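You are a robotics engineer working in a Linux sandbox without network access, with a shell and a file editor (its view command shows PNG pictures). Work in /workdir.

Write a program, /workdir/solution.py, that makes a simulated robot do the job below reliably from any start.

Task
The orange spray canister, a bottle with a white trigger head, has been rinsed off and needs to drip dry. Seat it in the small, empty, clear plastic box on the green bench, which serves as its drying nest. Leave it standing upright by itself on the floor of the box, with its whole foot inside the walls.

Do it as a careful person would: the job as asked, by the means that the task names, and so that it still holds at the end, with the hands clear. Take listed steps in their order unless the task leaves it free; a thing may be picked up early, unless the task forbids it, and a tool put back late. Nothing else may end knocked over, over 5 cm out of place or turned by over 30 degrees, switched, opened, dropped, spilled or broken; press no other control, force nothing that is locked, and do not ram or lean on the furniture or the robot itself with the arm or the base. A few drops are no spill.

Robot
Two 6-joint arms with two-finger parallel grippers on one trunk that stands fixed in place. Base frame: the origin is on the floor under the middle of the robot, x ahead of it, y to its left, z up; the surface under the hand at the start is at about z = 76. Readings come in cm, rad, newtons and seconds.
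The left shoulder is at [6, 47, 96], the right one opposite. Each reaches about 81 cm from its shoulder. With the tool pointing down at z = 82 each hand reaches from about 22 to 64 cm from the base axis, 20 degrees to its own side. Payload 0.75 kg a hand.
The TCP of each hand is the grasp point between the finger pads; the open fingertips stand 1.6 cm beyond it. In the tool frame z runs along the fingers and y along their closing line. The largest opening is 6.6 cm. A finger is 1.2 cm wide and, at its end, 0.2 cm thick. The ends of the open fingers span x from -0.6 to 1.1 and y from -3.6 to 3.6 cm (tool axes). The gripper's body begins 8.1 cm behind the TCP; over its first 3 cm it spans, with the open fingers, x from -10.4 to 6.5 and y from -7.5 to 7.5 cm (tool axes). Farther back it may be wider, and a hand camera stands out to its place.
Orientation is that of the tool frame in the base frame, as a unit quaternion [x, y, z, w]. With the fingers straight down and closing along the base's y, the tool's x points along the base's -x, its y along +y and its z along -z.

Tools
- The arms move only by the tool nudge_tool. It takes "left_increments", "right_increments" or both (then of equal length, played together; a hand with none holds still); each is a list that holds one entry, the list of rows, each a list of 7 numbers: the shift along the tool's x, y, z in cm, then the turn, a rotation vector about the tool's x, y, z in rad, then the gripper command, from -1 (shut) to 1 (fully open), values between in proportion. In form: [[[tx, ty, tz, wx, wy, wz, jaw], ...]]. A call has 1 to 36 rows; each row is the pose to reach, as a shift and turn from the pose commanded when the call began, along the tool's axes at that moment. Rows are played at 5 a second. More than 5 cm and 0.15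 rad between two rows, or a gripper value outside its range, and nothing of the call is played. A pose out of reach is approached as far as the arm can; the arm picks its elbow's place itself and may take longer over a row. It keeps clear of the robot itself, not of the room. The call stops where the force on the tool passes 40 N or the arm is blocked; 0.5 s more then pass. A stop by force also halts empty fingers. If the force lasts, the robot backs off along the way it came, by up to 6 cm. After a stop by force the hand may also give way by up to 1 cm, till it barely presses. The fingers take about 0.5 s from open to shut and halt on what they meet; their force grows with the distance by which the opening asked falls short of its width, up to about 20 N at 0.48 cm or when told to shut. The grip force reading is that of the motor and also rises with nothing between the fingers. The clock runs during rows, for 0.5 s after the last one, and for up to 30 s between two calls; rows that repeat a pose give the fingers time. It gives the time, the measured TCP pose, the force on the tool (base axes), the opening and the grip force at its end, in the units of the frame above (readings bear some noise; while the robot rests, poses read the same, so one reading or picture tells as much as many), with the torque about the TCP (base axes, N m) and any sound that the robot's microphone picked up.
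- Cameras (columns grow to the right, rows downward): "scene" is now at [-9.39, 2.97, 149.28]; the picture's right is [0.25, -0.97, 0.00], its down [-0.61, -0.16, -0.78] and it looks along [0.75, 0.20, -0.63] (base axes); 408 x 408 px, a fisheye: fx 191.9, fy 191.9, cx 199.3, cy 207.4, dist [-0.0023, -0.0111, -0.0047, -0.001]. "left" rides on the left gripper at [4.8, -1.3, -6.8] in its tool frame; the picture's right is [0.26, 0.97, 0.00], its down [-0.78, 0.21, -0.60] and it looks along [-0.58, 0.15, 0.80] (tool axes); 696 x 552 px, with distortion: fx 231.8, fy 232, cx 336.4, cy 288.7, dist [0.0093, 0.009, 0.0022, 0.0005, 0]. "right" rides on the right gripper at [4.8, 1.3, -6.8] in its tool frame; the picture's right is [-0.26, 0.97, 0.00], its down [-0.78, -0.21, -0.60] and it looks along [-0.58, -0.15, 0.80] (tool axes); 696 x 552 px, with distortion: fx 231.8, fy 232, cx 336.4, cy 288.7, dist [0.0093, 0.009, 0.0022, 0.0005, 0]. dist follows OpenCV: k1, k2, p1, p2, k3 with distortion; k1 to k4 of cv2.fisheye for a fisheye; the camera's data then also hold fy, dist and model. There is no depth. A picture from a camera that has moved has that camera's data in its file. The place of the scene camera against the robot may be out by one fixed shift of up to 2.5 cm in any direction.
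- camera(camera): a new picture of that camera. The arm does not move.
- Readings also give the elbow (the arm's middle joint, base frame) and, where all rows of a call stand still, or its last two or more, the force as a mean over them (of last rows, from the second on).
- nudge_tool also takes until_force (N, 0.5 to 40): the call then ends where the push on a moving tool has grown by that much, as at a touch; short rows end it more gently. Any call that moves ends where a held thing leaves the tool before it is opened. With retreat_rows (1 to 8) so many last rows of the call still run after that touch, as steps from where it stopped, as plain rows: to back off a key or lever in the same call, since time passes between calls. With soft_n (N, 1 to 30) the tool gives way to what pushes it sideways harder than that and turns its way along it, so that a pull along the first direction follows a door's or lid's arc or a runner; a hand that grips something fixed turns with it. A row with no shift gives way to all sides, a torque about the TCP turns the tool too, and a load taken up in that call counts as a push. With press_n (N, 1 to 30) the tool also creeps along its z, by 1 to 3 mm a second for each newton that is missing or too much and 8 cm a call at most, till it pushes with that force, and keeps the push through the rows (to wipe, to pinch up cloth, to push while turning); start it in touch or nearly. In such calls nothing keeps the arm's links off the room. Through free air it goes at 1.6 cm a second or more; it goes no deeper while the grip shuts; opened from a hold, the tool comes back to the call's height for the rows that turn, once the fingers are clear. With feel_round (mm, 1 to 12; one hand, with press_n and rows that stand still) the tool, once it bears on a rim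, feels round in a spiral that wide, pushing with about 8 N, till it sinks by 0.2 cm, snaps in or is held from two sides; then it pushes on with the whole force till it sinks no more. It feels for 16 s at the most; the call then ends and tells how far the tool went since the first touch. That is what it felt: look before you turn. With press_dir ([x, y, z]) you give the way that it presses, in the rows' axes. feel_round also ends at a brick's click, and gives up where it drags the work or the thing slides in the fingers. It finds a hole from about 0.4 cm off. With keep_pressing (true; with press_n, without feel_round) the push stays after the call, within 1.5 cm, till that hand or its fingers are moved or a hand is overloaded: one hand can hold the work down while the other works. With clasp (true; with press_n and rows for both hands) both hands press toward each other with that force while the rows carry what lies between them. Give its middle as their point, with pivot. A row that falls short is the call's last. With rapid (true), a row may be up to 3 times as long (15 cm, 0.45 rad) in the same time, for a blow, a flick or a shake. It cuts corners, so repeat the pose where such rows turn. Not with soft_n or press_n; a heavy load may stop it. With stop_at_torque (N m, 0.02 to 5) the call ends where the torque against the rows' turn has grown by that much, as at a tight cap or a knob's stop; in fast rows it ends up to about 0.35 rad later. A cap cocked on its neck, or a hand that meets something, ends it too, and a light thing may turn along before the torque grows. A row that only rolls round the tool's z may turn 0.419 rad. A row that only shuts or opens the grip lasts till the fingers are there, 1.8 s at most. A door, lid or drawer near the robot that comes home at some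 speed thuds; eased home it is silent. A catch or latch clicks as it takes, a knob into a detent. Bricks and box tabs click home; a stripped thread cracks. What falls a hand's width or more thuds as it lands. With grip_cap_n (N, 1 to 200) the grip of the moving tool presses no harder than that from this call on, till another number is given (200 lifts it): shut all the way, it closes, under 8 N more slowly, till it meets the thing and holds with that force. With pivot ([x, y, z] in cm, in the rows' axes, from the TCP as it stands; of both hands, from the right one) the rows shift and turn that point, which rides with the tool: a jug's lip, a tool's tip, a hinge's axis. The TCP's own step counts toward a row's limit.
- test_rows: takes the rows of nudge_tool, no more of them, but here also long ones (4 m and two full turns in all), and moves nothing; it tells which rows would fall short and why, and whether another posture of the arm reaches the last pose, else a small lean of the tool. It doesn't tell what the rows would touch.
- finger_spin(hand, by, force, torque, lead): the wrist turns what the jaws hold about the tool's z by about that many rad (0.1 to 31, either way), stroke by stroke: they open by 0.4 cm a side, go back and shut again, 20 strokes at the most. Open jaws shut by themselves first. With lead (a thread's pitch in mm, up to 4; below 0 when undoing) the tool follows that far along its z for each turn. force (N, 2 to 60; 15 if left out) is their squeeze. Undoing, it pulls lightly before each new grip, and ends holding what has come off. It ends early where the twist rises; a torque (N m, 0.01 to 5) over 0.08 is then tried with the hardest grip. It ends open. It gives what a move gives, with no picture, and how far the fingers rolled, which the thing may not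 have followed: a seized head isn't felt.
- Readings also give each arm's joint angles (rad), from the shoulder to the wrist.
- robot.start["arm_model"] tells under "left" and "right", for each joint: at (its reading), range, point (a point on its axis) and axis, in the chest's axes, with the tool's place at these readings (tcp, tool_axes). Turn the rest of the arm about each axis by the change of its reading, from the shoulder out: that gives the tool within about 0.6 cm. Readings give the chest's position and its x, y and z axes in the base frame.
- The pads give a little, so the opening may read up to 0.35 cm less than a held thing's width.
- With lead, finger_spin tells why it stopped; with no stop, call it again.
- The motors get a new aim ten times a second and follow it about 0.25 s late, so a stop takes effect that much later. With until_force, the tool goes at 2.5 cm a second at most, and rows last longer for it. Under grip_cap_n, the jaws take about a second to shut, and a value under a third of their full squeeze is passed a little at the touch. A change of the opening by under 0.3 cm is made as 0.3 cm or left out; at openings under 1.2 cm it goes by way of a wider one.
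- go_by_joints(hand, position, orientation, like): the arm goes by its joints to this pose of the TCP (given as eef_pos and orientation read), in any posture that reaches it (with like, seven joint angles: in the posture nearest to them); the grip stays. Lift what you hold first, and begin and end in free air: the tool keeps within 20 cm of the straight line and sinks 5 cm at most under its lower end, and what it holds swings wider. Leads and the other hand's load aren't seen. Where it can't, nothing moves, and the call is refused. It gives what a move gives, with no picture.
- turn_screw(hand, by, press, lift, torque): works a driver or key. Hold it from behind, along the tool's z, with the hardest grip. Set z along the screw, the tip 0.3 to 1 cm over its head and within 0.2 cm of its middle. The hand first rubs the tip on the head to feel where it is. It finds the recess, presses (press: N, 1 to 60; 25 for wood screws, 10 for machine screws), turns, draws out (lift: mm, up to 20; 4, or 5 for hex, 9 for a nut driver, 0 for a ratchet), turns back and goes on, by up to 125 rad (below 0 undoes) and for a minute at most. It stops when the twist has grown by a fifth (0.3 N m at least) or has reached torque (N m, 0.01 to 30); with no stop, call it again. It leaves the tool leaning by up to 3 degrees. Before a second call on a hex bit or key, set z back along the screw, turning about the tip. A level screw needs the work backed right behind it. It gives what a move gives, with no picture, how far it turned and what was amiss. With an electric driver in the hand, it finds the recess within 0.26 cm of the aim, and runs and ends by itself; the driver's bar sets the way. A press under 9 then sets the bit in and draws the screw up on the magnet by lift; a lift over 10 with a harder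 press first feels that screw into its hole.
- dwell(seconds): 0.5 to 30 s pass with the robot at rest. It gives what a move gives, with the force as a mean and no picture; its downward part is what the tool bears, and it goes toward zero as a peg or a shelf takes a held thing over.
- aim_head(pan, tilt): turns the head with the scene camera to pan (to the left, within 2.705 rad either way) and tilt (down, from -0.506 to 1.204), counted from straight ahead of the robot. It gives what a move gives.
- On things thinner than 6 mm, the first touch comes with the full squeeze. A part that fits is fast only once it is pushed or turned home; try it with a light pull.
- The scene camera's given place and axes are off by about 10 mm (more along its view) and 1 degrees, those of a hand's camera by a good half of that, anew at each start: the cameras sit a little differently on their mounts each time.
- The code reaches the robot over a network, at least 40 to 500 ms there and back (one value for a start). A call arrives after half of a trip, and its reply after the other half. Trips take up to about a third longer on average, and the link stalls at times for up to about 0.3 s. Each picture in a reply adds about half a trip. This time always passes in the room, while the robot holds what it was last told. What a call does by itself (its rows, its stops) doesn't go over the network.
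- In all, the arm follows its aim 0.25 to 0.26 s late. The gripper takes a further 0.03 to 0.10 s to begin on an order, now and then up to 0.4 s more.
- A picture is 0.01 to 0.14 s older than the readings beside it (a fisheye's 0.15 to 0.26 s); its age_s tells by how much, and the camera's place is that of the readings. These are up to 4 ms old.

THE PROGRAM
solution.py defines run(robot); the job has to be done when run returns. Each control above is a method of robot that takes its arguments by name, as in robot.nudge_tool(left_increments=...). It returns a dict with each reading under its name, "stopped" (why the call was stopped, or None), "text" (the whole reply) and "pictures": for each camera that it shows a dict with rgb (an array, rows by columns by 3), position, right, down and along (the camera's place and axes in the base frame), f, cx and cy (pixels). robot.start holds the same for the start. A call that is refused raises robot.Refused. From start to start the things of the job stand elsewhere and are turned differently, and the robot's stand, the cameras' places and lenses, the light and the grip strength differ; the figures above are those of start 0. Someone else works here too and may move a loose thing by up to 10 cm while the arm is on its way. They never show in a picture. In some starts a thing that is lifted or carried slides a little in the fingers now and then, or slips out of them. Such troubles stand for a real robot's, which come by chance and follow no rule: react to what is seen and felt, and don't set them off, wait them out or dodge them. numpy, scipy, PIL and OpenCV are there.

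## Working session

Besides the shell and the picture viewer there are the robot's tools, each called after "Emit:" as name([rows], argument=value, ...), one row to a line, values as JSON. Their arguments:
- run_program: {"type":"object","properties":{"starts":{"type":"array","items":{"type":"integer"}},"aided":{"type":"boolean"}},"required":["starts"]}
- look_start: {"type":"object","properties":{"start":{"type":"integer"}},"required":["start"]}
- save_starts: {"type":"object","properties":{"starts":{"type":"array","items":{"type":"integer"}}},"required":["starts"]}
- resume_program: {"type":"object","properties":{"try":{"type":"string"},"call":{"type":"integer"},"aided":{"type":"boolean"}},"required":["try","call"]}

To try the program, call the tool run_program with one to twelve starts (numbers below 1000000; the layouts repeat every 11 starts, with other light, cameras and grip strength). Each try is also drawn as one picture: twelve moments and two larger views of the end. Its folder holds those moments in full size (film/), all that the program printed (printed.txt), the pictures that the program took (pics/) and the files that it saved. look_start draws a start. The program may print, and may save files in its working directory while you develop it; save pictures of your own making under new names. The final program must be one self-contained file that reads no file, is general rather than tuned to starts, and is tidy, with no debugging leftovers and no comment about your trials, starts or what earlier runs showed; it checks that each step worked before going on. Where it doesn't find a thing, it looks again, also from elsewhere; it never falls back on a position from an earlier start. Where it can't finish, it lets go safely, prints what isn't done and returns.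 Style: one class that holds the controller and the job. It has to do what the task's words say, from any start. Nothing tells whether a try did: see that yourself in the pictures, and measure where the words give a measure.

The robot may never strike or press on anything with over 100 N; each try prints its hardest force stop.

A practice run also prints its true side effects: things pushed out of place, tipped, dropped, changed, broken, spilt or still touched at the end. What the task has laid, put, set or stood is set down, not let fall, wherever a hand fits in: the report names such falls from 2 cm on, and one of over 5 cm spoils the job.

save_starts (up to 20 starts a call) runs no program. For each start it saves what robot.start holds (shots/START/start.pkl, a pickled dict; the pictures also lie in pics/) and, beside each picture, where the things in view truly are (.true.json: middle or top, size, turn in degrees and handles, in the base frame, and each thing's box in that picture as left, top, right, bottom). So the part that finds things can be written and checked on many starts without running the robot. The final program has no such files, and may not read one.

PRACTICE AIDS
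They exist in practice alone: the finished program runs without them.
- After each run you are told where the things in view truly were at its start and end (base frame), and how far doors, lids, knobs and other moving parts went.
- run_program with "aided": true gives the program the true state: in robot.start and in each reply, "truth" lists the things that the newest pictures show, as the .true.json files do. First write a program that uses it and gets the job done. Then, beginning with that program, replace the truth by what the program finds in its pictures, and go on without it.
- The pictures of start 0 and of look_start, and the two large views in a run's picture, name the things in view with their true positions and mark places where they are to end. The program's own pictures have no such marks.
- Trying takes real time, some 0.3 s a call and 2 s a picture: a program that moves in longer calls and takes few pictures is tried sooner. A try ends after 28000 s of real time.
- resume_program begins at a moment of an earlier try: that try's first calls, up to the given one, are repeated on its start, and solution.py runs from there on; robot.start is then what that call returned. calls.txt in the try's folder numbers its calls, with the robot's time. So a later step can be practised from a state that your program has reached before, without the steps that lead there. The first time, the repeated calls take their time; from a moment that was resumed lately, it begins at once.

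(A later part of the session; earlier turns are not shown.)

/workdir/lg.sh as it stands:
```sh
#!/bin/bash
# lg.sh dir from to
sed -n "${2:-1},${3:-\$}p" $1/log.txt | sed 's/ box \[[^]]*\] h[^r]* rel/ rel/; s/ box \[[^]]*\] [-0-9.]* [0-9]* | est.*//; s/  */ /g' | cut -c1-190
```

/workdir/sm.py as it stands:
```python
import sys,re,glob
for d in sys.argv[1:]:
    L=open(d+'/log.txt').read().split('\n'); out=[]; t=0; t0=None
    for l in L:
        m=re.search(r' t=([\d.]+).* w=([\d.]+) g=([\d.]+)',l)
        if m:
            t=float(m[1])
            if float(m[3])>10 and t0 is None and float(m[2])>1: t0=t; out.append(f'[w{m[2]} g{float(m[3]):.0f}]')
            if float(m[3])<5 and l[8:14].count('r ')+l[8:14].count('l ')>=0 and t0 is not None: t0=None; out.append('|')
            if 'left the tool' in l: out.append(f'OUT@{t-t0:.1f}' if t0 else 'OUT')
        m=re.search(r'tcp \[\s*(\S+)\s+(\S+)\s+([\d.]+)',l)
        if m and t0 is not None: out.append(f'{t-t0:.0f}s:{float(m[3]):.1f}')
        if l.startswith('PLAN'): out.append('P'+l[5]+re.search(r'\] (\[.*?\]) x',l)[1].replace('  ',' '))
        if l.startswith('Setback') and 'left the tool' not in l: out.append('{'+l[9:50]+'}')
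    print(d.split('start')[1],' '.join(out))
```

Emit:
run_program(starts=[8,2,0,3,4,7,9,6], aided=true)

```text
start 8: the program ran to its end; ended at 100 s after 101 calls; force stops 0; side effects: none; picture: runs/008_start8/film.png
truly, at the start (base frame, cm): glue remover spray middle [29.5, 31.9, 87.2], turned 48.0 degrees; sample box top [33.0, 0.0, 76.4], turned -90.0 degrees; glue remover spray trigger middle [27.5, 29.6, 94.0], turned to -0.0 degrees (shut 0.0, open 20.0); clear lidded box middle [33.0, 0.0, 79.0], turned -90.0 degrees; plastic cover middle [49.8, 13.0, 77.6], turned -90.0 degrees; plastic cover middle [51.3, 13.1, 77.6], turned -90.0 degrees; hand roller middle [51.0, -8.7, 77.2], turned -90.0 degrees; plastic cover middle [49.9, 29.4, 77.6], turned -94.0 degrees; plastic cover middle [52.8, 13.1, 77.6], turned -90.0 degrees; plastic cover middle [51.3, 29.2, 77.6], turned -94.0 degrees; plastic cover middle [54.3, 13.1, 77.6], turned -90.0 degrees; plastic cover middle [52.8, 29.1, 77.6], turned -94.0 degrees; plastic cover middle [55.8, 12.8, 77.6], turned -90.0 degrees; plastic cover middle [54.3, 29.3, 77.6], turned -94.0 degrees; roller wheel middle [51.0, -15.0, 77.5], turned to 0.4 degrees (shut 0.0, open 360.0); grooved jig number 6 middle [56.5, 13.0, 76.8], turned -90.0 degrees
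truly, at the end (base frame, cm): glue remover spray middle [33.0, -1.0, 87.6], turned 90.0 degrees; sample box top [33.0, 0.0, 76.4], turned -90.0 degrees; glue remover spray trigger middle [33.1, -4.0, 94.4], turned to -0.0 degrees (shut 0.0, open 20.0); roller wheel middle [51.0, -15.0, 77.5], turned to 0.4 degrees (shut 0.0, open 360.0); clear lidded box middle [33.0, 0.0, 79.0], turned -90.0 degrees; hand roller middle [51.0, -8.7, 77.2], turned -90.0 degrees; plastic cover middle [49.8, 13.0, 77.6], turned -90.0 degrees; plastic cover middle [51.3, 13.1, 77.6], turned -90.0 degrees; press ram middle [62.0, -33.0, 87.5], slid to 0.0 (shut 0.0, open 2.8); plastic cover middle [52.8, 13.1, 77.6], turned -90.0 degrees; plastic cover middle [54.3, 13.1, 77.6], turned -90.0 degrees; clear key middle [61.0, -7.2, 78.6], slid to -0.0 (shut 0.0, open 0.2); plastic cover middle [55.8, 12.8, 77.6], turned -90.0 degrees; plastic cover middle [57.2, 12.9, 77.6], turned -90.0 degrees; grooved jig number 6 middle [56.5, 13.0, 76.8], turned -90.0 degrees; plus-one key middle [61.0, -3.3, 78.6], slid to -0.0 (shut 0.0, open 0.2)
truly, parts that move: glue remover spray trigger turns from 0 (shut) to 20 (open) degrees: -0 at the start, -0 to -0 on the way, -0 at the end; roller wheel turns from 0 (shut) to 360 (open) degrees: 0.4 at the start, 0.4 to 0.4 on the way, 0.4 at the end; press ram slides from 0 (shut) to 28 (open) mm: 0 at the start, 0 to 0 on the way, 0 at the end; clear key slides from 0 (shut) to 2 (open) mm: -0 at the start, -0 to -0 on the way, -0 at the end; plus-one key slides from 0 (shut) to 2 (open) mm: -0 at the start, -0 to -0 on the way, -0 at the end; press lever turns from 0 (shut) to 80 (open) degrees: -0 at the start, -0 to -0 on the way, -0 at the end
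The bottle stands upright in the box.

start 2: the program ran to its end; ended at 75 s after 57 calls; force stops 0; side effects: none; picture: runs/008_start2/film.png
truly, at the start (base frame, cm): glue remover spray middle [26.0, 20.9, 87.2], turned -142.0 degrees; sample box top [33.0, 0.0, 76.4], turned -90.0 degrees; clear lidded box middle [33.0, 0.0, 79.0], turned -90.0 degrees; plastic cover middle [49.9, 29.4, 77.6], turned -94.0 degrees; plastic cover middle [51.3, 29.2, 77.6], turned -94.0 degrees; plastic cover middle [52.8, 29.1, 77.6], turned -94.0 degrees; plastic cover middle [54.3, 29.3, 77.6], turned -94.0 degrees; plastic cover middle [55.8, 29.1, 77.6], turned -94.0 degrees; plastic cover middle [57.2, 28.8, 77.6], turned -94.0 degrees; grooved jig number 5 middle [56.5, 45.0, 76.8], turned -87.0 degrees; chipped cover middle [58.8, 29.4, 77.6], turned -94.0 degrees; grooved jig number 7 middle [56.5, 29.0, 76.8], turned -94.0 degrees; hand roller middle [51.0, -8.8, 77.2], turned -90.0 degrees; second running amber tape middle [69.3, 55.0, 96.3], its own corners [[47.5, 56.5, 76.0], [47.5, 53.5, 76.0], [73.0, 53.5, 104.8], [73.0, 56.5, 104.8]], 54% lying open; roller wheel middle [51.0, -15.0, 77.5], turned to 0.4 degrees (shut 0.0, open 360.0); plastic cover middle [49.8, 13.0, 77.6], turned -90.0 degrees
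truly, at the end (base frame, cm): glue remover spray middle [32.8, 0.9, 87.6], turned -91.0 degrees; sample box top [33.0, 0.0, 76.4], turned -90.0 degrees; glue remover spray trigger middle [32.9, 3.9, 94.4], turned to -0.0 degrees (shut 0.0, open 20.0); roller wheel middle [51.0, -15.0, 77.5], turned to 0.4 degrees (shut 0.0, open 360.0); clear lidded box middle [33.0, 0.0, 79.0], turned -90.0 degrees; hand roller middle [51.0, -8.8, 77.2], turned -90.0 degrees; plastic cover middle [49.8, 13.0, 77.6], turned -90.0 degrees; plastic cover middle [51.3, 13.1, 77.6], turned -90.0 degrees; press ram middle [62.0, -33.0, 87.5], slid to 0.0 (shut 0.0, open 2.8); plastic cover middle [52.8, 13.0, 77.6], turned -90.0 degrees; plastic cover middle [54.3, 13.0, 77.6], turned -90.0 degrees; clear key middle [61.0, -7.2, 78.6], slid to -0.0 (shut 0.0, open 0.2); plastic cover middle [55.8, 12.8, 77.6], turned -90.0 degrees; plastic cover middle [57.2, 12.9, 77.6], turned -90.0 degrees; grooved jig number 6 middle [56.5, 13.0, 76.8], turned -90.0 degrees; plus-one key middle [61.0, -3.3, 78.6], slid to -0.0 (shut 0.0, open 0.2)
truly, parts that move: roller wheel turns from 0 (shut) to 360 (open) degrees: 0.4 at the start, 0.4 to 0.4 on the way, 0.4 at the end; press ram slides from 0 (shut) to 28 (open) mm: 0 at the start, 0 to 0 on the way, 0 at the end; clear key slides from 0 (shut) to 2 (open) mm: -0 at the start, -0 to -0 on the way, -0 at the end; plus-one key slides from 0 (shut) to 2 (open) mm: -0 at the start, -0 to -0 on the way, -0 at the end; glue remover spray trigger turns from 0 (shut) to 20 (open) degrees: -0 at the start, -0 to -0 on the way, -0 at the end; press lever turns from 0 (shut) to 80 (open) degrees: -0 at the start, -0 to -0 on the way, -0 at the end
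The bottle stands upright in the box.

start 0: the program ran to its end; ended at 70 s after 58 calls; force stops 0; side effects: none; picture: runs/008_start0/film.png
truly, at the start (base frame, cm): glue remover spray middle [32.4, 23.9, 87.2], turned 116.0 degrees; sample box top [33.0, -5.0, 76.4], turned -90.0 degrees; glue remover spray trigger middle [33.7, 21.2, 94.0], turned to -0.0 degrees (shut 0.0, open 20.0); clear lidded box middle [33.0, -5.0, 79.0], turned -90.0 degrees; plastic cover middle [49.9, 24.4, 77.6], turned -94.0 degrees; plastic cover middle [51.3, 24.2, 77.6], turned -94.0 degrees; plastic cover middle [52.8, 24.1, 77.6], turned -94.0 degrees; plastic cover middle [54.3, 24.3, 77.6], turned -94.0 degrees; plastic cover middle [55.8, 24.1, 77.6], turned -94.0 degrees; plastic cover middle [49.8, 8.0, 77.6], turned -90.0 degrees; plastic cover middle [57.2, 23.8, 77.6], turned -94.0 degrees; grooved jig number 7 middle [56.5, 24.0, 76.8], turned -94.0 degrees; plastic cover middle [51.3, 8.1, 77.6], turned -90.0 degrees; chipped cover middle [58.8, 24.5, 77.6], turned -94.0 degrees; plastic cover middle [52.8, 8.1, 77.6], turned -90.0 degrees; plastic cover middle [54.3, 8.1, 77.6], turned -90.0 degrees
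truly, at the end (base frame, cm): glue remover spray middle [33.2, -5.8, 87.6], turned 94.0 degrees; sample box top [33.0, -5.0, 76.4], turned -90.0 degrees; glue remover spray trigger middle [33.4, -8.9, 94.4], turned to -0.0 degrees (shut 0.0, open 20.0); roller wheel middle [51.0, -20.0, 77.5], turned to 0.4 degrees (shut 0.0, open 360.0); clear lidded box middle [33.0, -5.0, 79.0], turned -90.0 degrees; hand roller middle [51.0, -13.7, 77.2], turned -90.0 degrees; plastic cover middle [49.8, 8.0, 77.6], turned -90.0 degrees; press ram middle [62.0, -38.0, 87.5], slid to 0.0 (shut 0.0, open 2.8); plastic cover middle [51.3, 8.1, 77.6], turned -90.0 degrees; plastic cover middle [52.8, 8.1, 77.6], turned -90.0 degrees; clear key middle [61.0, -12.2, 78.6], slid to -0.0 (shut 0.0, open 0.2); plastic cover middle [54.3, 8.1, 77.6], turned -90.0 degrees; plastic cover middle [55.8, 7.8, 77.6], turned -90.0 degrees; press lever middle [60.9, -42.0, 107.8], turned to -0.0 degrees (shut 0.0, open 80.0); plus-one key middle [61.0, -8.3, 78.6], slid to -0.0 (shut 0.0, open 0.2); plastic cover middle [57.2, 7.9, 77.6], turned -90.0 degrees
truly, parts that move: glue remover spray trigger turns from 0 (shut) to 20 (open) degrees: -0 at the start, -0 to -0 on the way, -0 at the end; roller wheel turns from 0 (shut) to 360 (open) degrees: 0.4 at the start, 0.4 to 0.4 on the way, 0.4 at the end; press ram slides from 0 (shut) to 28 (open) mm: 0 at the start, 0 to 0 on the way, 0 at the end; clear key slides from 0 (shut) to 2 (open) mm: -0 at the start, -0 to -0 on the way, -0 at the end; plus-one key slides from 0 (shut) to 2 (open) mm: -0 at the start, -0 to -0 on the way, -0 at the end; press lever turns from 0 (shut) to 80 (open) degrees: -0 at the start, -0 to -0 on the way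, -0 at the end; second tape reel turns from 0 (shut) to 360 (open) degrees: 0 at the start, 0 to 0 on the way, 0 at the end
The bottle stands upright in the box.

start 3: the program ran to its end; ended at 216 s after 237 calls; force stops 5, the hardest at 40 N; side effects: spray is still touched; picture: runs/008_start3/film.png
truly, at the start (base frame, cm): glue remover spray middle [34.9, 16.9, 87.2], turned -116.0 degrees; sample box top [43.0, -15.0, 76.4], turned -90.0 degrees; glue remover spray trigger middle [36.2, 19.6, 94.0], turned to -0.0 degrees (shut 0.0, open 20.0); clear lidded box middle [43.0, -15.0, 79.0], turned -90.0 degrees; plastic cover middle [59.8, -2.0, 77.6], turned -90.0 degrees; plastic cover middle [61.3, -1.9, 77.6], turned -90.0 degrees; plastic cover middle [62.8, -2.0, 77.6], turned -90.0 degrees; hand roller middle [61.0, -23.8, 77.2], turned -90.0 degrees; plastic cover middle [64.3, -2.0, 77.6], turned -90.0 degrees; plastic cover middle [59.9, 14.4, 77.6], turned -94.0 degrees; plastic cover middle [65.8, -2.2, 77.6], turned -90.0 degrees; plastic cover middle [61.3, 14.2, 77.6], turned -94.0 degrees; roller wheel middle [61.0, -30.0, 77.5], turned to 0.4 degrees (shut 0.0, open 360.0); grooved jig number 6 middle [66.5, -2.0, 76.8], turned -90.0 degrees; plastic cover middle [67.2, -2.1, 77.6], turned -90.0 degrees; plastic cover middle [62.8, 14.1, 77.6], turned -94.0 degrees
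truly, at the end (base frame, cm): glue remover spray middle [24.4, 23.0, 81.8], turned -117.0 degrees; sample box top [43.0, -15.0, 76.4], turned -90.0 degrees; clear lidded box middle [43.0, -15.0, 79.0], turned -90.0 degrees; hand roller middle [61.0, -23.8, 77.2], turned -90.0 degrees; plastic cover middle [59.8, -2.0, 77.6], turned -90.0 degrees; plastic cover middle [61.3, -1.9, 77.6], turned -90.0 degrees; roller wheel middle [61.0, -30.0, 77.5], turned to 0.4 degrees (shut 0.0, open 360.0); plastic cover middle [62.8, -2.0, 77.6], turned -90.0 degrees; plastic cover middle [64.3, -2.0, 77.6], turned -90.0 degrees; plastic cover middle [65.8, -2.2, 77.6], turned -90.0 degrees; plus-one key middle [71.0, -18.3, 78.6], slid to -0.0 (shut 0.0, open 0.2); clear key middle [71.0, -22.2, 78.6], slid to -0.0 (shut 0.0, open 0.2); plastic cover middle [67.2, -2.1, 77.6], turned -90.0 degrees; grooved jig number 6 middle [66.5, -2.0, 76.8], turned -90.0 degrees; plastic cover middle [68.7, -2.1, 77.6], turned -90.0 degrees; strip counter middle [73.0, -20.0, 77.3], turned -90.0 degrees
truly, parts that move: glue remover spray trigger turns from 0 (shut) to 20 (open) degrees: -0 at the start, -0 to -0 on the way, -0 at the end; roller wheel turns from 0 (shut) to 360 (open) degrees: 0.4 at the start, 0.4 to 0.4 on the way, 0.4 at the end; press lever turns from 0 (shut) to 80 (open) degrees: -0 at the start, -0 to -0 on the way, -0 at the end; press ram slides from 0 (shut) to 28 (open) mm: 0 at the start, 0 to 0 on the way, 0 at the end; plus-one key slides from 0 (shut) to 2 (open) mm: -0 at the start, -0 to -0 on the way, -0 at the end; clear key slides from 0 (shut) to 2 (open) mm: -0 at the start, -0 to -0 on the way, -0 at the end
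Setback: the right hand was stopped: stopped in row 4 (right hand): the force on the tool passed its limit at 40 N (the readings are from after the stop); the commanded pose is now the measured one
Setback: the bottle doesn't come to stand
Setback: the right hand was stopped: stopped in row 2 (right hand): the force on the tool passed its limit at 40 N (the readings are from after the stop); the commanded pose is now the measured one
Setback: the bottle doesn't come to stand
Setback: the right hand was stopped: stopped in row 2 (right hand): the force on the tool passed its limit at 40 N (the readings are from after the stop); the commanded pose is now the measured one
Setback: the bottle doesn't come to stand
Setback: the right hand was stopped: stopped in row 3 (right hand): the force on the tool passed its limit at 40 N (the readings are from after the stop); the commanded pose is now the measured one
Setback: the bottle doesn't come to stand
Setback: the right hand was stopped: stopped in row 2 (right hand): the force on the tool passed its limit at 40 N (the readings are from after the stop); the commanded pose is now the measured one
Setback: the bottle isn't where it was
Not done: the bottle isn't seated in the box.

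start 4: the program ran to its end; ended at 125 s after 97 calls; force stops 0; side effects: none; picture: runs/008_start4/film.png
truly, at the start (base frame, cm): glue remover spray middle [39.2, 25.2, 87.2], turned 140.0 degrees; sample box top [33.0, 0.0, 76.4], turned -90.0 degrees; glue remover spray trigger middle [41.5, 23.2, 94.0], turned to -0.0 degrees (shut 0.0, open 20.0); plastic cover middle [49.9, 29.4, 77.6], turned -94.0 degrees; plastic cover middle [51.3, 29.2, 77.6], turned -94.0 degrees; plastic cover middle [52.8, 29.1, 77.6], turned -94.0 degrees; plastic cover middle [54.3, 29.3, 77.6], turned -94.0 degrees; plastic cover middle [55.8, 29.1, 77.6], turned -94.0 degrees; clear lidded box middle [33.0, 0.0, 79.0], turned -90.0 degrees; plastic cover middle [57.2, 28.8, 77.6], turned -94.0 degrees; grooved jig number 7 middle [56.5, 29.0, 76.8], turned -94.0 degrees; chipped cover middle [58.8, 29.5, 77.6], turned -94.0 degrees; grooved jig number 5 middle [56.5, 45.0, 76.8], turned -87.0 degrees; plastic cover middle [49.8, 13.0, 77.6], turned -90.0 degrees; plastic cover middle [51.3, 13.1, 77.6], turned -90.0 degrees; plastic cover middle [52.8, 13.1, 77.6], turned -90.0 degrees
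truly, at the end (base frame, cm): glue remover spray middle [32.7, -0.7, 87.6], turned 91.0 degrees; sample box top [33.0, 0.0, 76.4], turned -90.0 degrees; glue remover spray trigger middle [32.8, -3.8, 94.4], turned to -0.0 degrees (shut 0.0, open 20.0); roller wheel middle [51.0, -15.0, 77.5], turned to 0.4 degrees (shut 0.0, open 360.0); clear lidded box middle [33.0, 0.0, 79.0], turned -90.0 degrees; hand roller middle [51.0, -8.7, 77.2], turned -90.0 degrees; plastic cover middle [49.8, 13.0, 77.6], turned -90.0 degrees; plastic cover middle [51.3, 13.1, 77.6], turned -90.0 degrees; plastic cover middle [52.8, 13.1, 77.6], turned -90.0 degrees; press ram middle [62.0, -33.0, 87.5], slid to 0.0 (shut 0.0, open 2.8); plastic cover middle [54.3, 13.1, 77.6], turned -90.0 degrees; clear key middle [61.0, -7.2, 78.6], slid to -0.0 (shut 0.0, open 0.2); plastic cover middle [55.8, 12.8, 77.6], turned -90.0 degrees; plus-one key middle [61.0, -3.3, 78.6], slid to -0.0 (shut 0.0, open 0.2); plastic cover middle [57.2, 12.9, 77.6], turned -90.0 degrees; grooved jig number 6 middle [56.5, 13.0, 76.8], turned -90.0 degrees
truly, parts that move: glue remover spray trigger turns from 0 (shut) to 20 (open) degrees: -0 at the start, -0 to -0 on the way, -0 at the end; plus-one key slides from 0 (shut) to 2 (open) mm: -0 at the start, -0 to -0 on the way, -0 at the end; roller wheel turns from 0 (shut) to 360 (open) degrees: 0.4 at the start, 0.4 to 0.4 on the way, 0.4 at the end; press ram slides from 0 (shut) to 28 (open) mm: 0 at the start, 0 to 0 on the way, 0 at the end; clear key slides from 0 (shut) to 2 (open) mm: -0 at the start, -0 to -0 on the way, -0 at the end; press lever turns from 0 (shut) to 80 (open) degrees: -0 at the start, -0 to -0 on the way, -0 at the end
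The bottle stands upright in the box.

start 7: the program ran to its end; ended at 60 s after 60 calls; force stops 0; side effects: none; picture: runs/008_start7/film.png
truly, at the start (base frame, cm): glue remover spray middle [28.4, 16.1, 87.2], turned -23.0 degrees; sample box top [33.0, -5.0, 76.4], turned -90.0 degrees; glue remover spray trigger middle [25.6, 17.3, 94.0], turned to -0.0 degrees (shut 0.0, open 20.0); clear lidded box middle [33.0, -5.0, 79.0], turned -90.0 degrees; hand roller middle [51.0, -13.7, 77.2], turned -90.0 degrees; roller wheel middle [51.0, -20.0, 77.5], turned to 0.4 degrees (shut 0.0, open 360.0); plastic cover middle [49.9, 24.4, 77.6], turned -94.0 degrees; plastic cover middle [55.8, 7.8, 77.6], turned -90.0 degrees; plastic cover middle [51.3, 24.2, 77.6], turned -94.0 degrees; plus-one key middle [61.0, -8.3, 78.6], slid to -0.0 (shut 0.0, open 0.2); plastic cover middle [52.8, 24.1, 77.6], turned -94.0 degrees; plastic cover middle [57.2, 7.9, 77.6], turned -90.0 degrees; grooved jig number 6 middle [56.5, 8.0, 76.8], turned -90.0 degrees; clear key middle [61.0, -12.2, 78.6], slid to -0.0 (shut 0.0, open 0.2); plastic cover middle [54.3, 24.3, 77.6], turned -94.0 degrees; plastic cover middle [58.7, 7.9, 77.6], turned -90.0 degrees
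truly, at the end (base frame, cm): glue remover spray middle [33.0, -4.2, 87.6], turned -92.0 degrees; sample box top [33.0, -5.0, 76.4], turned -90.0 degrees; glue remover spray trigger middle [33.2, -1.1, 94.4], turned to -0.0 degrees (shut 0.0, open 20.0); roller wheel middle [51.0, -20.0, 77.5], turned to 0.4 degrees (shut 0.0, open 360.0); clear lidded box middle [33.0, -5.0, 79.0], turned -90.0 degrees; hand roller middle [51.0, -13.7, 77.2], turned -90.0 degrees; plastic cover middle [49.8, 8.0, 77.6], turned -90.0 degrees; plastic cover middle [51.3, 8.1, 77.6], turned -90.0 degrees; plastic cover middle [52.8, 8.1, 77.6], turned -90.0 degrees; press ram middle [62.0, -38.0, 87.5], slid to 0.0 (shut 0.0, open 2.8); clear key middle [61.0, -12.2, 78.6], slid to -0.0 (shut 0.0, open 0.2); plastic cover middle [54.3, 8.1, 77.6], turned -90.0 degrees; plastic cover middle [55.8, 7.8, 77.6], turned -90.0 degrees; plus-one key middle [61.0, -8.3, 78.6], slid to -0.0 (shut 0.0, open 0.2); plastic cover middle [57.2, 7.9, 77.6], turned -90.0 degrees; grooved jig number 6 middle [56.5, 8.0, 76.8], turned -90.0 degrees
truly, parts that move: glue remover spray trigger turns from 0 (shut) to 20 (open) degrees: -0 at the start, -0 to -0 on the way, -0 at the end; roller wheel turns from 0 (shut) to 360 (open) degrees: 0.4 at the start, 0.4 to 0.4 on the way, 0.4 at the end; plus-one key slides from 0 (shut) to 2 (open) mm: -0 at the start, -0 to -0 on the way, -0 at the end; clear key slides from 0 (shut) to 2 (open) mm: -0 at the start, -0 to -0 on the way, -0 at the end; press ram slides from 0 (shut) to 28 (open) mm: 0 at the start, 0 to 0 on the way, 0 at the end; press lever turns from 0 (shut) to 80 (open) degrees: -0 at the start, -0 to -0 on the way, -0 at the end
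The bottle stands upright in the box.

start 9: the program ran to its end; ended at 68 s after 61 calls; force stops 0; side effects: none; picture: runs/008_start9/film.png
truly, at the start (base frame, cm): glue remover spray middle [34.0, 18.7, 87.2], turned 6.0 degrees; sample box top [33.0, -5.0, 76.4], turned -90.0 degrees; clear lidded box middle [33.0, -5.0, 79.0], turned -90.0 degrees; plastic cover middle [49.9, 24.4, 77.6], turned -94.0 degrees; plastic cover middle [51.3, 24.2, 77.6], turned -94.0 degrees; plastic cover middle [52.8, 24.1, 77.6], turned -94.0 degrees; plastic cover middle [54.3, 24.3, 77.6], turned -94.0 degrees; plastic cover middle [55.8, 24.1, 77.6], turned -94.0 degrees; hand roller middle [51.0, -13.8, 77.2], turned -90.0 degrees; plastic cover middle [57.2, 23.8, 77.6], turned -94.0 degrees; grooved jig number 7 middle [56.5, 24.0, 76.8], turned -94.0 degrees; grooved jig number 5 middle [56.5, 40.0, 76.8], turned -87.0 degrees; roller wheel middle [51.0, -20.0, 77.5], turned to 0.4 degrees (shut 0.0, open 360.0); chipped cover middle [58.8, 24.4, 77.6], turned -94.0 degrees; plastic cover middle [49.8, 8.0, 77.6], turned -90.0 degrees; plus-one key middle [61.0, -8.3, 78.6], slid to -0.0 (shut 0.0, open 0.2)
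truly, at the end (base frame, cm): glue remover spray middle [33.2, -4.3, 87.6], turned -94.0 degrees; sample box top [33.0, -5.0, 76.4], turned -90.0 degrees; glue remover spray trigger middle [33.4, -1.2, 94.4], turned to -0.0 degrees (shut 0.0, open 20.0); clear lidded box middle [33.0, -5.0, 79.0], turned -90.0 degrees; roller wheel middle [51.0, -20.0, 77.5], turned to 0.4 degrees (shut 0.0, open 360.0); hand roller middle [51.0, -13.8, 77.2], turned -90.0 degrees; plastic cover middle [49.8, 8.0, 77.6], turned -90.0 degrees; plastic cover middle [51.3, 8.1, 77.6], turned -90.0 degrees; plastic cover middle [52.8, 8.0, 77.6], turned -90.0 degrees; plastic cover middle [54.3, 8.0, 77.6], turned -90.0 degrees; press ram middle [62.0, -38.0, 87.5], slid to 0.0 (shut 0.0, open 2.8); plastic cover middle [55.8, 7.8, 77.6], turned -90.0 degrees; plastic cover middle [57.2, 7.9, 77.6], turned -90.0 degrees; grooved jig number 6 middle [56.5, 8.0, 76.8], turned -90.0 degrees; clear key middle [61.0, -12.2, 78.6], slid to -0.0 (shut 0.0, open 0.2); plastic cover middle [58.7, 7.9, 77.6], turned -90.0 degrees
truly, parts that move: roller wheel turns from 0 (shut) to 360 (open) degrees: 0.4 at the start, 0.4 to 0.4 on the way, 0.4 at the end; plus-one key slides from 0 (shut) to 2 (open) mm: -0 at the start, -0 to -0 on the way, -0 at the end; press ram slides from 0 (shut) to 28 (open) mm: 0 at the start, 0 to 0 on the way, 0 at the end; clear key slides from 0 (shut) to 2 (open) mm: -0 at the start, -0 to -0 on the way, -0 at the end; press lever turns from 0 (shut) to 80 (open) degrees: -0 at the start, -0 to -0 on the way, -0 at the end; glue remover spray trigger turns from 0 (shut) to 20 (open) degrees: -0 at the start, -0 to -0 on the way, -0 at the end
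The bottle stands upright in the box.

start 6: the program ran to its end; ended at 70 s after 57 calls; force stops 0; side effects: none; picture: runs/008_start6/film.png
truly, at the start (base frame, cm): glue remover spray middle [32.2, 23.1, 87.2], turned -90.0 degrees; sample box top [33.0, -5.0, 76.4], turned -90.0 degrees; glue remover spray trigger middle [32.2, 26.2, 94.0], turned to -0.0 degrees (shut 0.0, open 20.0); clear lidded box middle [33.0, -5.0, 79.0], turned -90.0 degrees; plastic cover middle [49.9, 24.4, 77.6], turned -94.0 degrees; plastic cover middle [49.8, 8.0, 77.6], turned -90.0 degrees; plastic cover middle [51.3, 24.2, 77.6], turned -94.0 degrees; plastic cover middle [51.3, 8.1, 77.6], turned -90.0 degrees; hand roller middle [51.0, -13.7, 77.2], turned -90.0 degrees; plastic cover middle [52.8, 24.1, 77.6], turned -94.0 degrees; plastic cover middle [52.8, 8.1, 77.6], turned -90.0 degrees; plastic cover middle [54.3, 24.3, 77.6], turned -94.0 degrees; plastic cover middle [54.3, 8.1, 77.6], turned -90.0 degrees; plastic cover middle [55.8, 24.1, 77.6], turned -94.0 degrees; roller wheel middle [51.0, -20.0, 77.5], turned to 0.4 degrees (shut 0.0, open 360.0); plastic cover middle [55.8, 7.8, 77.6], turned -90.0 degrees
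truly, at the end (base frame, cm): glue remover spray middle [32.9, -4.2, 87.6], turned -91.0 degrees; sample box top [33.0, -5.0, 76.4], turned -90.0 degrees; glue remover spray trigger middle [33.0, -1.2, 94.4], turned to -0.0 degrees (shut 0.0, open 20.0); clear lidded box middle [33.0, -5.0, 79.0], turned -90.0 degrees; roller wheel middle [51.0, -20.0, 77.5], turned to 0.4 degrees (shut 0.0, open 360.0); hand roller middle [51.0, -13.7, 77.2], turned -90.0 degrees; plastic cover middle [49.8, 8.0, 77.6], turned -90.0 degrees; plastic cover middle [51.3, 8.1, 77.6], turned -90.0 degrees; press ram middle [62.0, -38.0, 87.5], slid to 0.0 (shut 0.0, open 2.8); plastic cover middle [52.8, 8.1, 77.6], turned -90.0 degrees; plastic cover middle [54.3, 8.1, 77.6], turned -90.0 degrees; plastic cover middle [55.8, 7.8, 77.6], turned -90.0 degrees; clear key middle [61.0, -12.2, 78.6], slid to -0.0 (shut 0.0, open 0.2); press lever middle [60.9, -42.0, 107.8], turned to -0.0 degrees (shut 0.0, open 80.0); plastic cover middle [57.2, 7.9, 77.6], turned -90.0 degrees; grooved jig number 6 middle [56.5, 8.0, 76.8], turned -90.0 degrees
truly, parts that move: glue remover spray trigger turns from 0 (shut) to 20 (open) degrees: -0 at the start, -0 to -0 on the way, -0 at the end; roller wheel turns from 0 (shut) to 360 (open) degrees: 0.4 at the start, 0.4 to 0.4 on the way, 0.4 at the end; press ram slides from 0 (shut) to 28 (open) mm: 0 at the start, 0 to 0 on the way, 0 at the end; clear key slides from 0 (shut) to 2 (open) mm: -0 at the start, -0 to -0 on the way, -0 at the end; press lever turns from 0 (shut) to 80 (open) degrees: -0 at the start, -0 to -0 on the way, -0 at the end; plus-one key slides from 0 (shut) to 2 (open) mm: -0 at the start, -0 to -0 on the way, -0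 at the end
The bottle stands upright in the box.
```

```bash
cd /workdir; python3 sm.py runs/008_* | cut -c1-250; ./lg.sh runs/008_start3 1 62
```

```text
0 Pl[ 0.94 0.  -0.34] [w3.09 g20] 3s:14.3 11s:14.3 16s:14.4 20s:14.4 24s:14.3 |
2 Pl[-0.94 0.  -0.34] [w2.72 g31] 2s:15.0 7s:14.9 14s:14.9 17s:15.0 24s:15.0 29s:14.9 |
3 Pr[ 0.98 0.  -0.17] [w2.76 g33] 4s:14.8 {the right hand was stopped: stopped in ro} 6s:14.8 9s:14.8 12s:14.8 14s:14.7 17s:14.6 20s:14.6 22s:14.7 25s:14.6 {the bottle doesn't come to stand} 25s:14.7 29s:14.7 {the right hand was stopped: stopped in r
4 Pl[ 0.26 0.  -0.97] [w2.38 g21] 4s:21.6 11s:21.8 15s:21.6 | Pl[ 0.98 0.  -0.17] [w3.06 g21] 3s:14.2 9s:14.3 15s:14.4 18s:14.3 23s:14.4 27s:14.4 |
6 Pl[-0.94 0.  -0.34] [w2.92 g24] 3s:14.6 9s:14.6 15s:14.6 20s:14.6 24s:14.6 |
7 Pl[-0.94 0.  -0.34] [w2.75 g33] 2s:14.8 6s:14.8 12s:14.9 15s:14.9 19s:14.9 22s:14.9 |
8 Pl[-0.26 0.  -0.97] [w2.37 g33] 2s:20.1 7s:20.1 10s:20.2 | Pl[ 0.94 0.  -0.34] [w2.85 g32] 2s:14.5 9s:14.5 13s:14.7 15s:14.8 18s:14.8 21s:14.8 24s:14.8 |
9 Pl[-0.98 0.  -0.17] [w2.75 g32] 2s:14.4 9s:14.5 15s:14.5 17s:14.5 21s:14.6 25s:14.6 |
L0 #6 7.8s bot/l:0.73(129) bot/r:0.69(61) bot/s:0.77(89) box/l:0.87(109) box/r:0.75(100) box/s:0.59(63)
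 bottle [34.98 16.66 76.27] h65 l0.7 rel [31.15 8.91 0.19] h-25 l0.5 
 TRUE [34.9, 16.9, 87.2] yaw -116.0 tilt 0 foot 76.0
PLAN right cost 2.06 grasp [-0.2 0. 14.73] [ 0.98 0. -0.17] x [-0.17 0. -0.98] goal [ 43.97 -14.46 76.4 ] h90 l0.0 3.8s
 #7 l J t=17.7 [50.45 3.73 94.86] F[-6. 2. 1.] w=6.6 g=0.1 
 #8 r J t=19.7 [ 35.32 1.65 106.06] F[11. 19. 4.] w=6.6 g=0.0 
 #9 r J t=21.6 [31.03 7.42 99.4 ] F[3. 3. 6.] w=6.6 g=0.1 
L1 #12 2.8s bot/l:0.67(101) bot/r:0.66(118) bot/s:0.78(88) box/l:0.65(94) box/s:0.42(28)
 bottle [35.07 16.74 76.38] h65 l0.7 rel [31.48 8.02 0.42] h-27 l0.7 
 TRUE [34.9, 16.9, 87.2] yaw -116.0 tilt 0 foot 76.0
 #13 r 5 t=26.2 [31.32 6.71 92.74] F[2. 4. 5.] w=6.6 g=0.0 
L2 #16 2.0s bot/l:0.67(102) bot/r:0.75(135) bot/s:0.77(87) box/l:0.78(115) box/s:0.36(32)
 bottle [35.01 16.63 76.36] h66 l0.8 rel [31.38 7.96 0.46] h-27 l0.9 
 TRUE [34.9, 16.9, 87.2] yaw -116.0 tilt 0 foot 76.0
 #17 r 4 t=29.8 [33.32 11.36 90.61] F[ -8. -16. 5.] w=6.6 g=0.1 
 #18 r 1 t=30.5 [33.54 11.82 91.14] F[ -8. -17. 4.] w=6.6 g=0.1 
L3 #21 0.8s bot/l:0.69(104) bot/r:0.73(164) bot/s:0.72(74) box/l:0.76(112) box/s:0.34(29)
 bottle [35.2 16.48 76.4 ] h64 l0.4 rel [31.27 7.96 0.41] h-29 l0.3 tcp [-4.29 0.14 15.16] z [ 0.99 0.02 -0.15]
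 TRUE [34.9, 16.9, 87.2] yaw -116.0 tilt 0 foot 76.0
 #22 r 3 t=32.7 [35.58 15.35 90.79] F[ -7. -19. 4.] w=6.6 g=0.1 
L4 #25 1.5s bot/l:0.58(81) bot/r:0.58(130) bot/s:0.63(58) box/l:0.76(112) box/s:0.36(25)
 bottle [35.16 16.58 76.37] h65 l1.1 rel [31.27 7.85 0.46] h-28 l1.0 tcp [-0.19 -0.14 14.74] z [ 0.98 -0.02 -0.19]
 TRUE [34.9, 16.9, 87.2] yaw -116.0 tilt 0 foot 76.0
 #26 r 7 t=36.6 [35.49 15.58 90.83] F[ -6. -11. 4.] w=2.76 g=32.6 
 #27 r 3 t=37.8 [35.27 15.56 90.87] F[ 4. 6. -8.] w=2.76 g=32.4 
 #28 r 3 t=38.9 [35.11 15.53 90.92] F[ 7. 12. -17.] w=2.74 g=32.4 
 #29 r 3 t=40.1 [35.06 15.67 91.13] F[ 4. 11. -23.] w=2.74 g=33.0 
L5 #32 1.4s bot/l:0.62(88) bot/r:0.56(122) bot/s:0.55(50) box/l:0.78(114) box/s:0.37(26)
 bottle [35.07 16.95 76.69] h66 l0.8 rel [31.41 7.99 0.73] h-26 l1.0 tcp [-0.03 0.09 14.77] z [ 0.97 -0.01 -0.25]
 TRUE [34.5, 16.9, 87.5] yaw -116.0 tilt 2 foot 76.2
 #33 r 22 t=43.0 [35.12 15.62 90.93] F[ -9. -20. -2.] w=2.74 g=32.4 stopped in row 4 (right hand): the force on the tool passed its limit at 40 N (the readings are from after the stop); the 
Setback: the right hand was stopped: stopped in row 4 (right hand): the force on the tool passed its limit at 40 N (the readings are from after the stop); the commanded pose is now the measu
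L6 #36 1.3s bot/l:0.63(87) bot/r:0.56(119) bot/s:0.53(46) box/l:0.76(112) box/s:0.34(23)
 bottle [35.08 16.41 76.53] h66 l0.7 rel [30.94 7.92 0.52] h-26 l0.6 tcp [ 0.02 0.13 14.78] z [ 0.97 -0.02 -0.26]
 TRUE [34.7, 16.7, 87.3] yaw -116.0 tilt 2 foot 75.9
 #37 r 2 t=45.7 [35.24 15.71 90.96] F[ -9. -18. 7.] w=2.74 g=32.0 
L7 #40 1.4s bot/l:0.63(84) bot/r:0.55(123) bot/s:0.56(48) box/l:0.77(113) box/s:0.32(22)
 bottle [35.15 16.44 76.54] h66 l1.2 rel [30.95 7.94 0.52] h-26 l1.1 tcp [-0.06 0.04 14.8 ] z [ 0.97 -0.03 -0.24]
 TRUE [34.7, 16.8, 87.3] yaw -116.0 tilt 2 foot 75.9
 #41 r 2 t=48.3 [35.3 15.97 90.97] F[ -7. -14. 10.] w=2.74 g=32.3 
L8 #44 1.5s bot/l:0.64(83) bot/r:0.56(121) bot/s:0.53(47) box/l:0.76(111) box/s:0.34(23)
 bottle [35.18 16.46 76.6 ] h66 l2.5 rel [30.96 7.88 0.6 ] h-26 l2.4 tcp [-0.14 0.09 14.75] z [ 0.98 -0.02 -0.18]
 TRUE [34.8, 17.1, 87.3] yaw -116.0 tilt 3 foot 75.8
 #45 r 2 t=50.9 [35.44 16.25 91. ] F[ -7. -15. 13.] w=2.72 g=31.9 
L9 #48 1.7s bot/l:0.65(83) bot/r:0.48(132) bot/s:0.59(56) box/l:0.77(113) box/s:0.32(22)
 bottle [35.24 16.48 76.64] h66 l3.4 rel [30.98 7.88 0.64] h-26 l3.3 tcp [-0.18 0.06 14.71] z [ 0.99 -0.05 -0.14]
 TRUE [34.9, 17.3, 87.4] yaw -116.0 tilt 4 foot 75.8
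 #49 r 2 t=53.8 [35.54 16.47 91. ] F[ -7. -16. 16.] w=2.72 g=32.0 
L10 #52 1.4s bot/l:0.64(77) bot/r:0.49(126) bot/s:0.56(49) box/l:0.78(114) box/s:0.37(26)
 bottle [35.29 16.5 76.68] h67 l4.5 rel [30.97 7.85 0.69] h-25 l4.4 tcp [-0.26 0.07 14.6 ] z [ 0.99 -0.07 -0.11]
 TRUE [35.0, 17.5, 87.4] yaw -116.0 tilt 5 foot 75.7
 #53 r 2 t=56.4 [35.63 16.69 91.03] F[ -7. -15. 21.] w=2.72 g=32.0 
L11 #56 1.2s bot/l:0.59(67) bot/r:0.50(130) bot/s:0.57(53) box/l:0.78(115) box/s:0.34(25)
 bottle [35.25 16.57 76.74] h66 l5.2 rel [31.03 7.83 0.74] h-26 l5.1 tcp [-0.23 0.09 14.64] z [ 1. -0.03 -0.06]
 TRUE [35.1, 17.7, 87.4] yaw -116.0 tilt 6 foot 75.7
 #57 r 2 t=58.8 [35.42 15.62 90.84] F[ 4. 6. 19.] w=2.72 g=32.2 
L12 #60 1.5s bot/l:0.63(87) bot/r:0.49(131) bot/s:0.55(53) box/l:0.78(114) box/s:0.36(32)
 bottle [35.23 16.31 76.55] h66 l1.0 rel [31.06 7.95 0.5 ] h-27 l0.9 tcp [-0.18 0.17 14.67] z [ 1. -0.05 -0.05]
 TRUE [34.8, 16.8, 87.3] yaw -116.0 tilt 1 foot 75.9
 #61 r 2 t=61.5 [35.49 15.54 90.8 ] F[ -7. -18. 27.] w=2.72 g=31.5 
L13 #64 1.4s bot/l:0.64(90) bot/r:0.47(126) bot/s:0.54(51) box/l:0.77(113) box/s:0.40(37)
 bottle [35.25 16.31 76.5 ] h65 l1.1 rel [31.05 7.99 0.46] h-28 l1.0 tcp [-0.26 0.11 14.64] z [ 1. -0.05 -0.03]
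```

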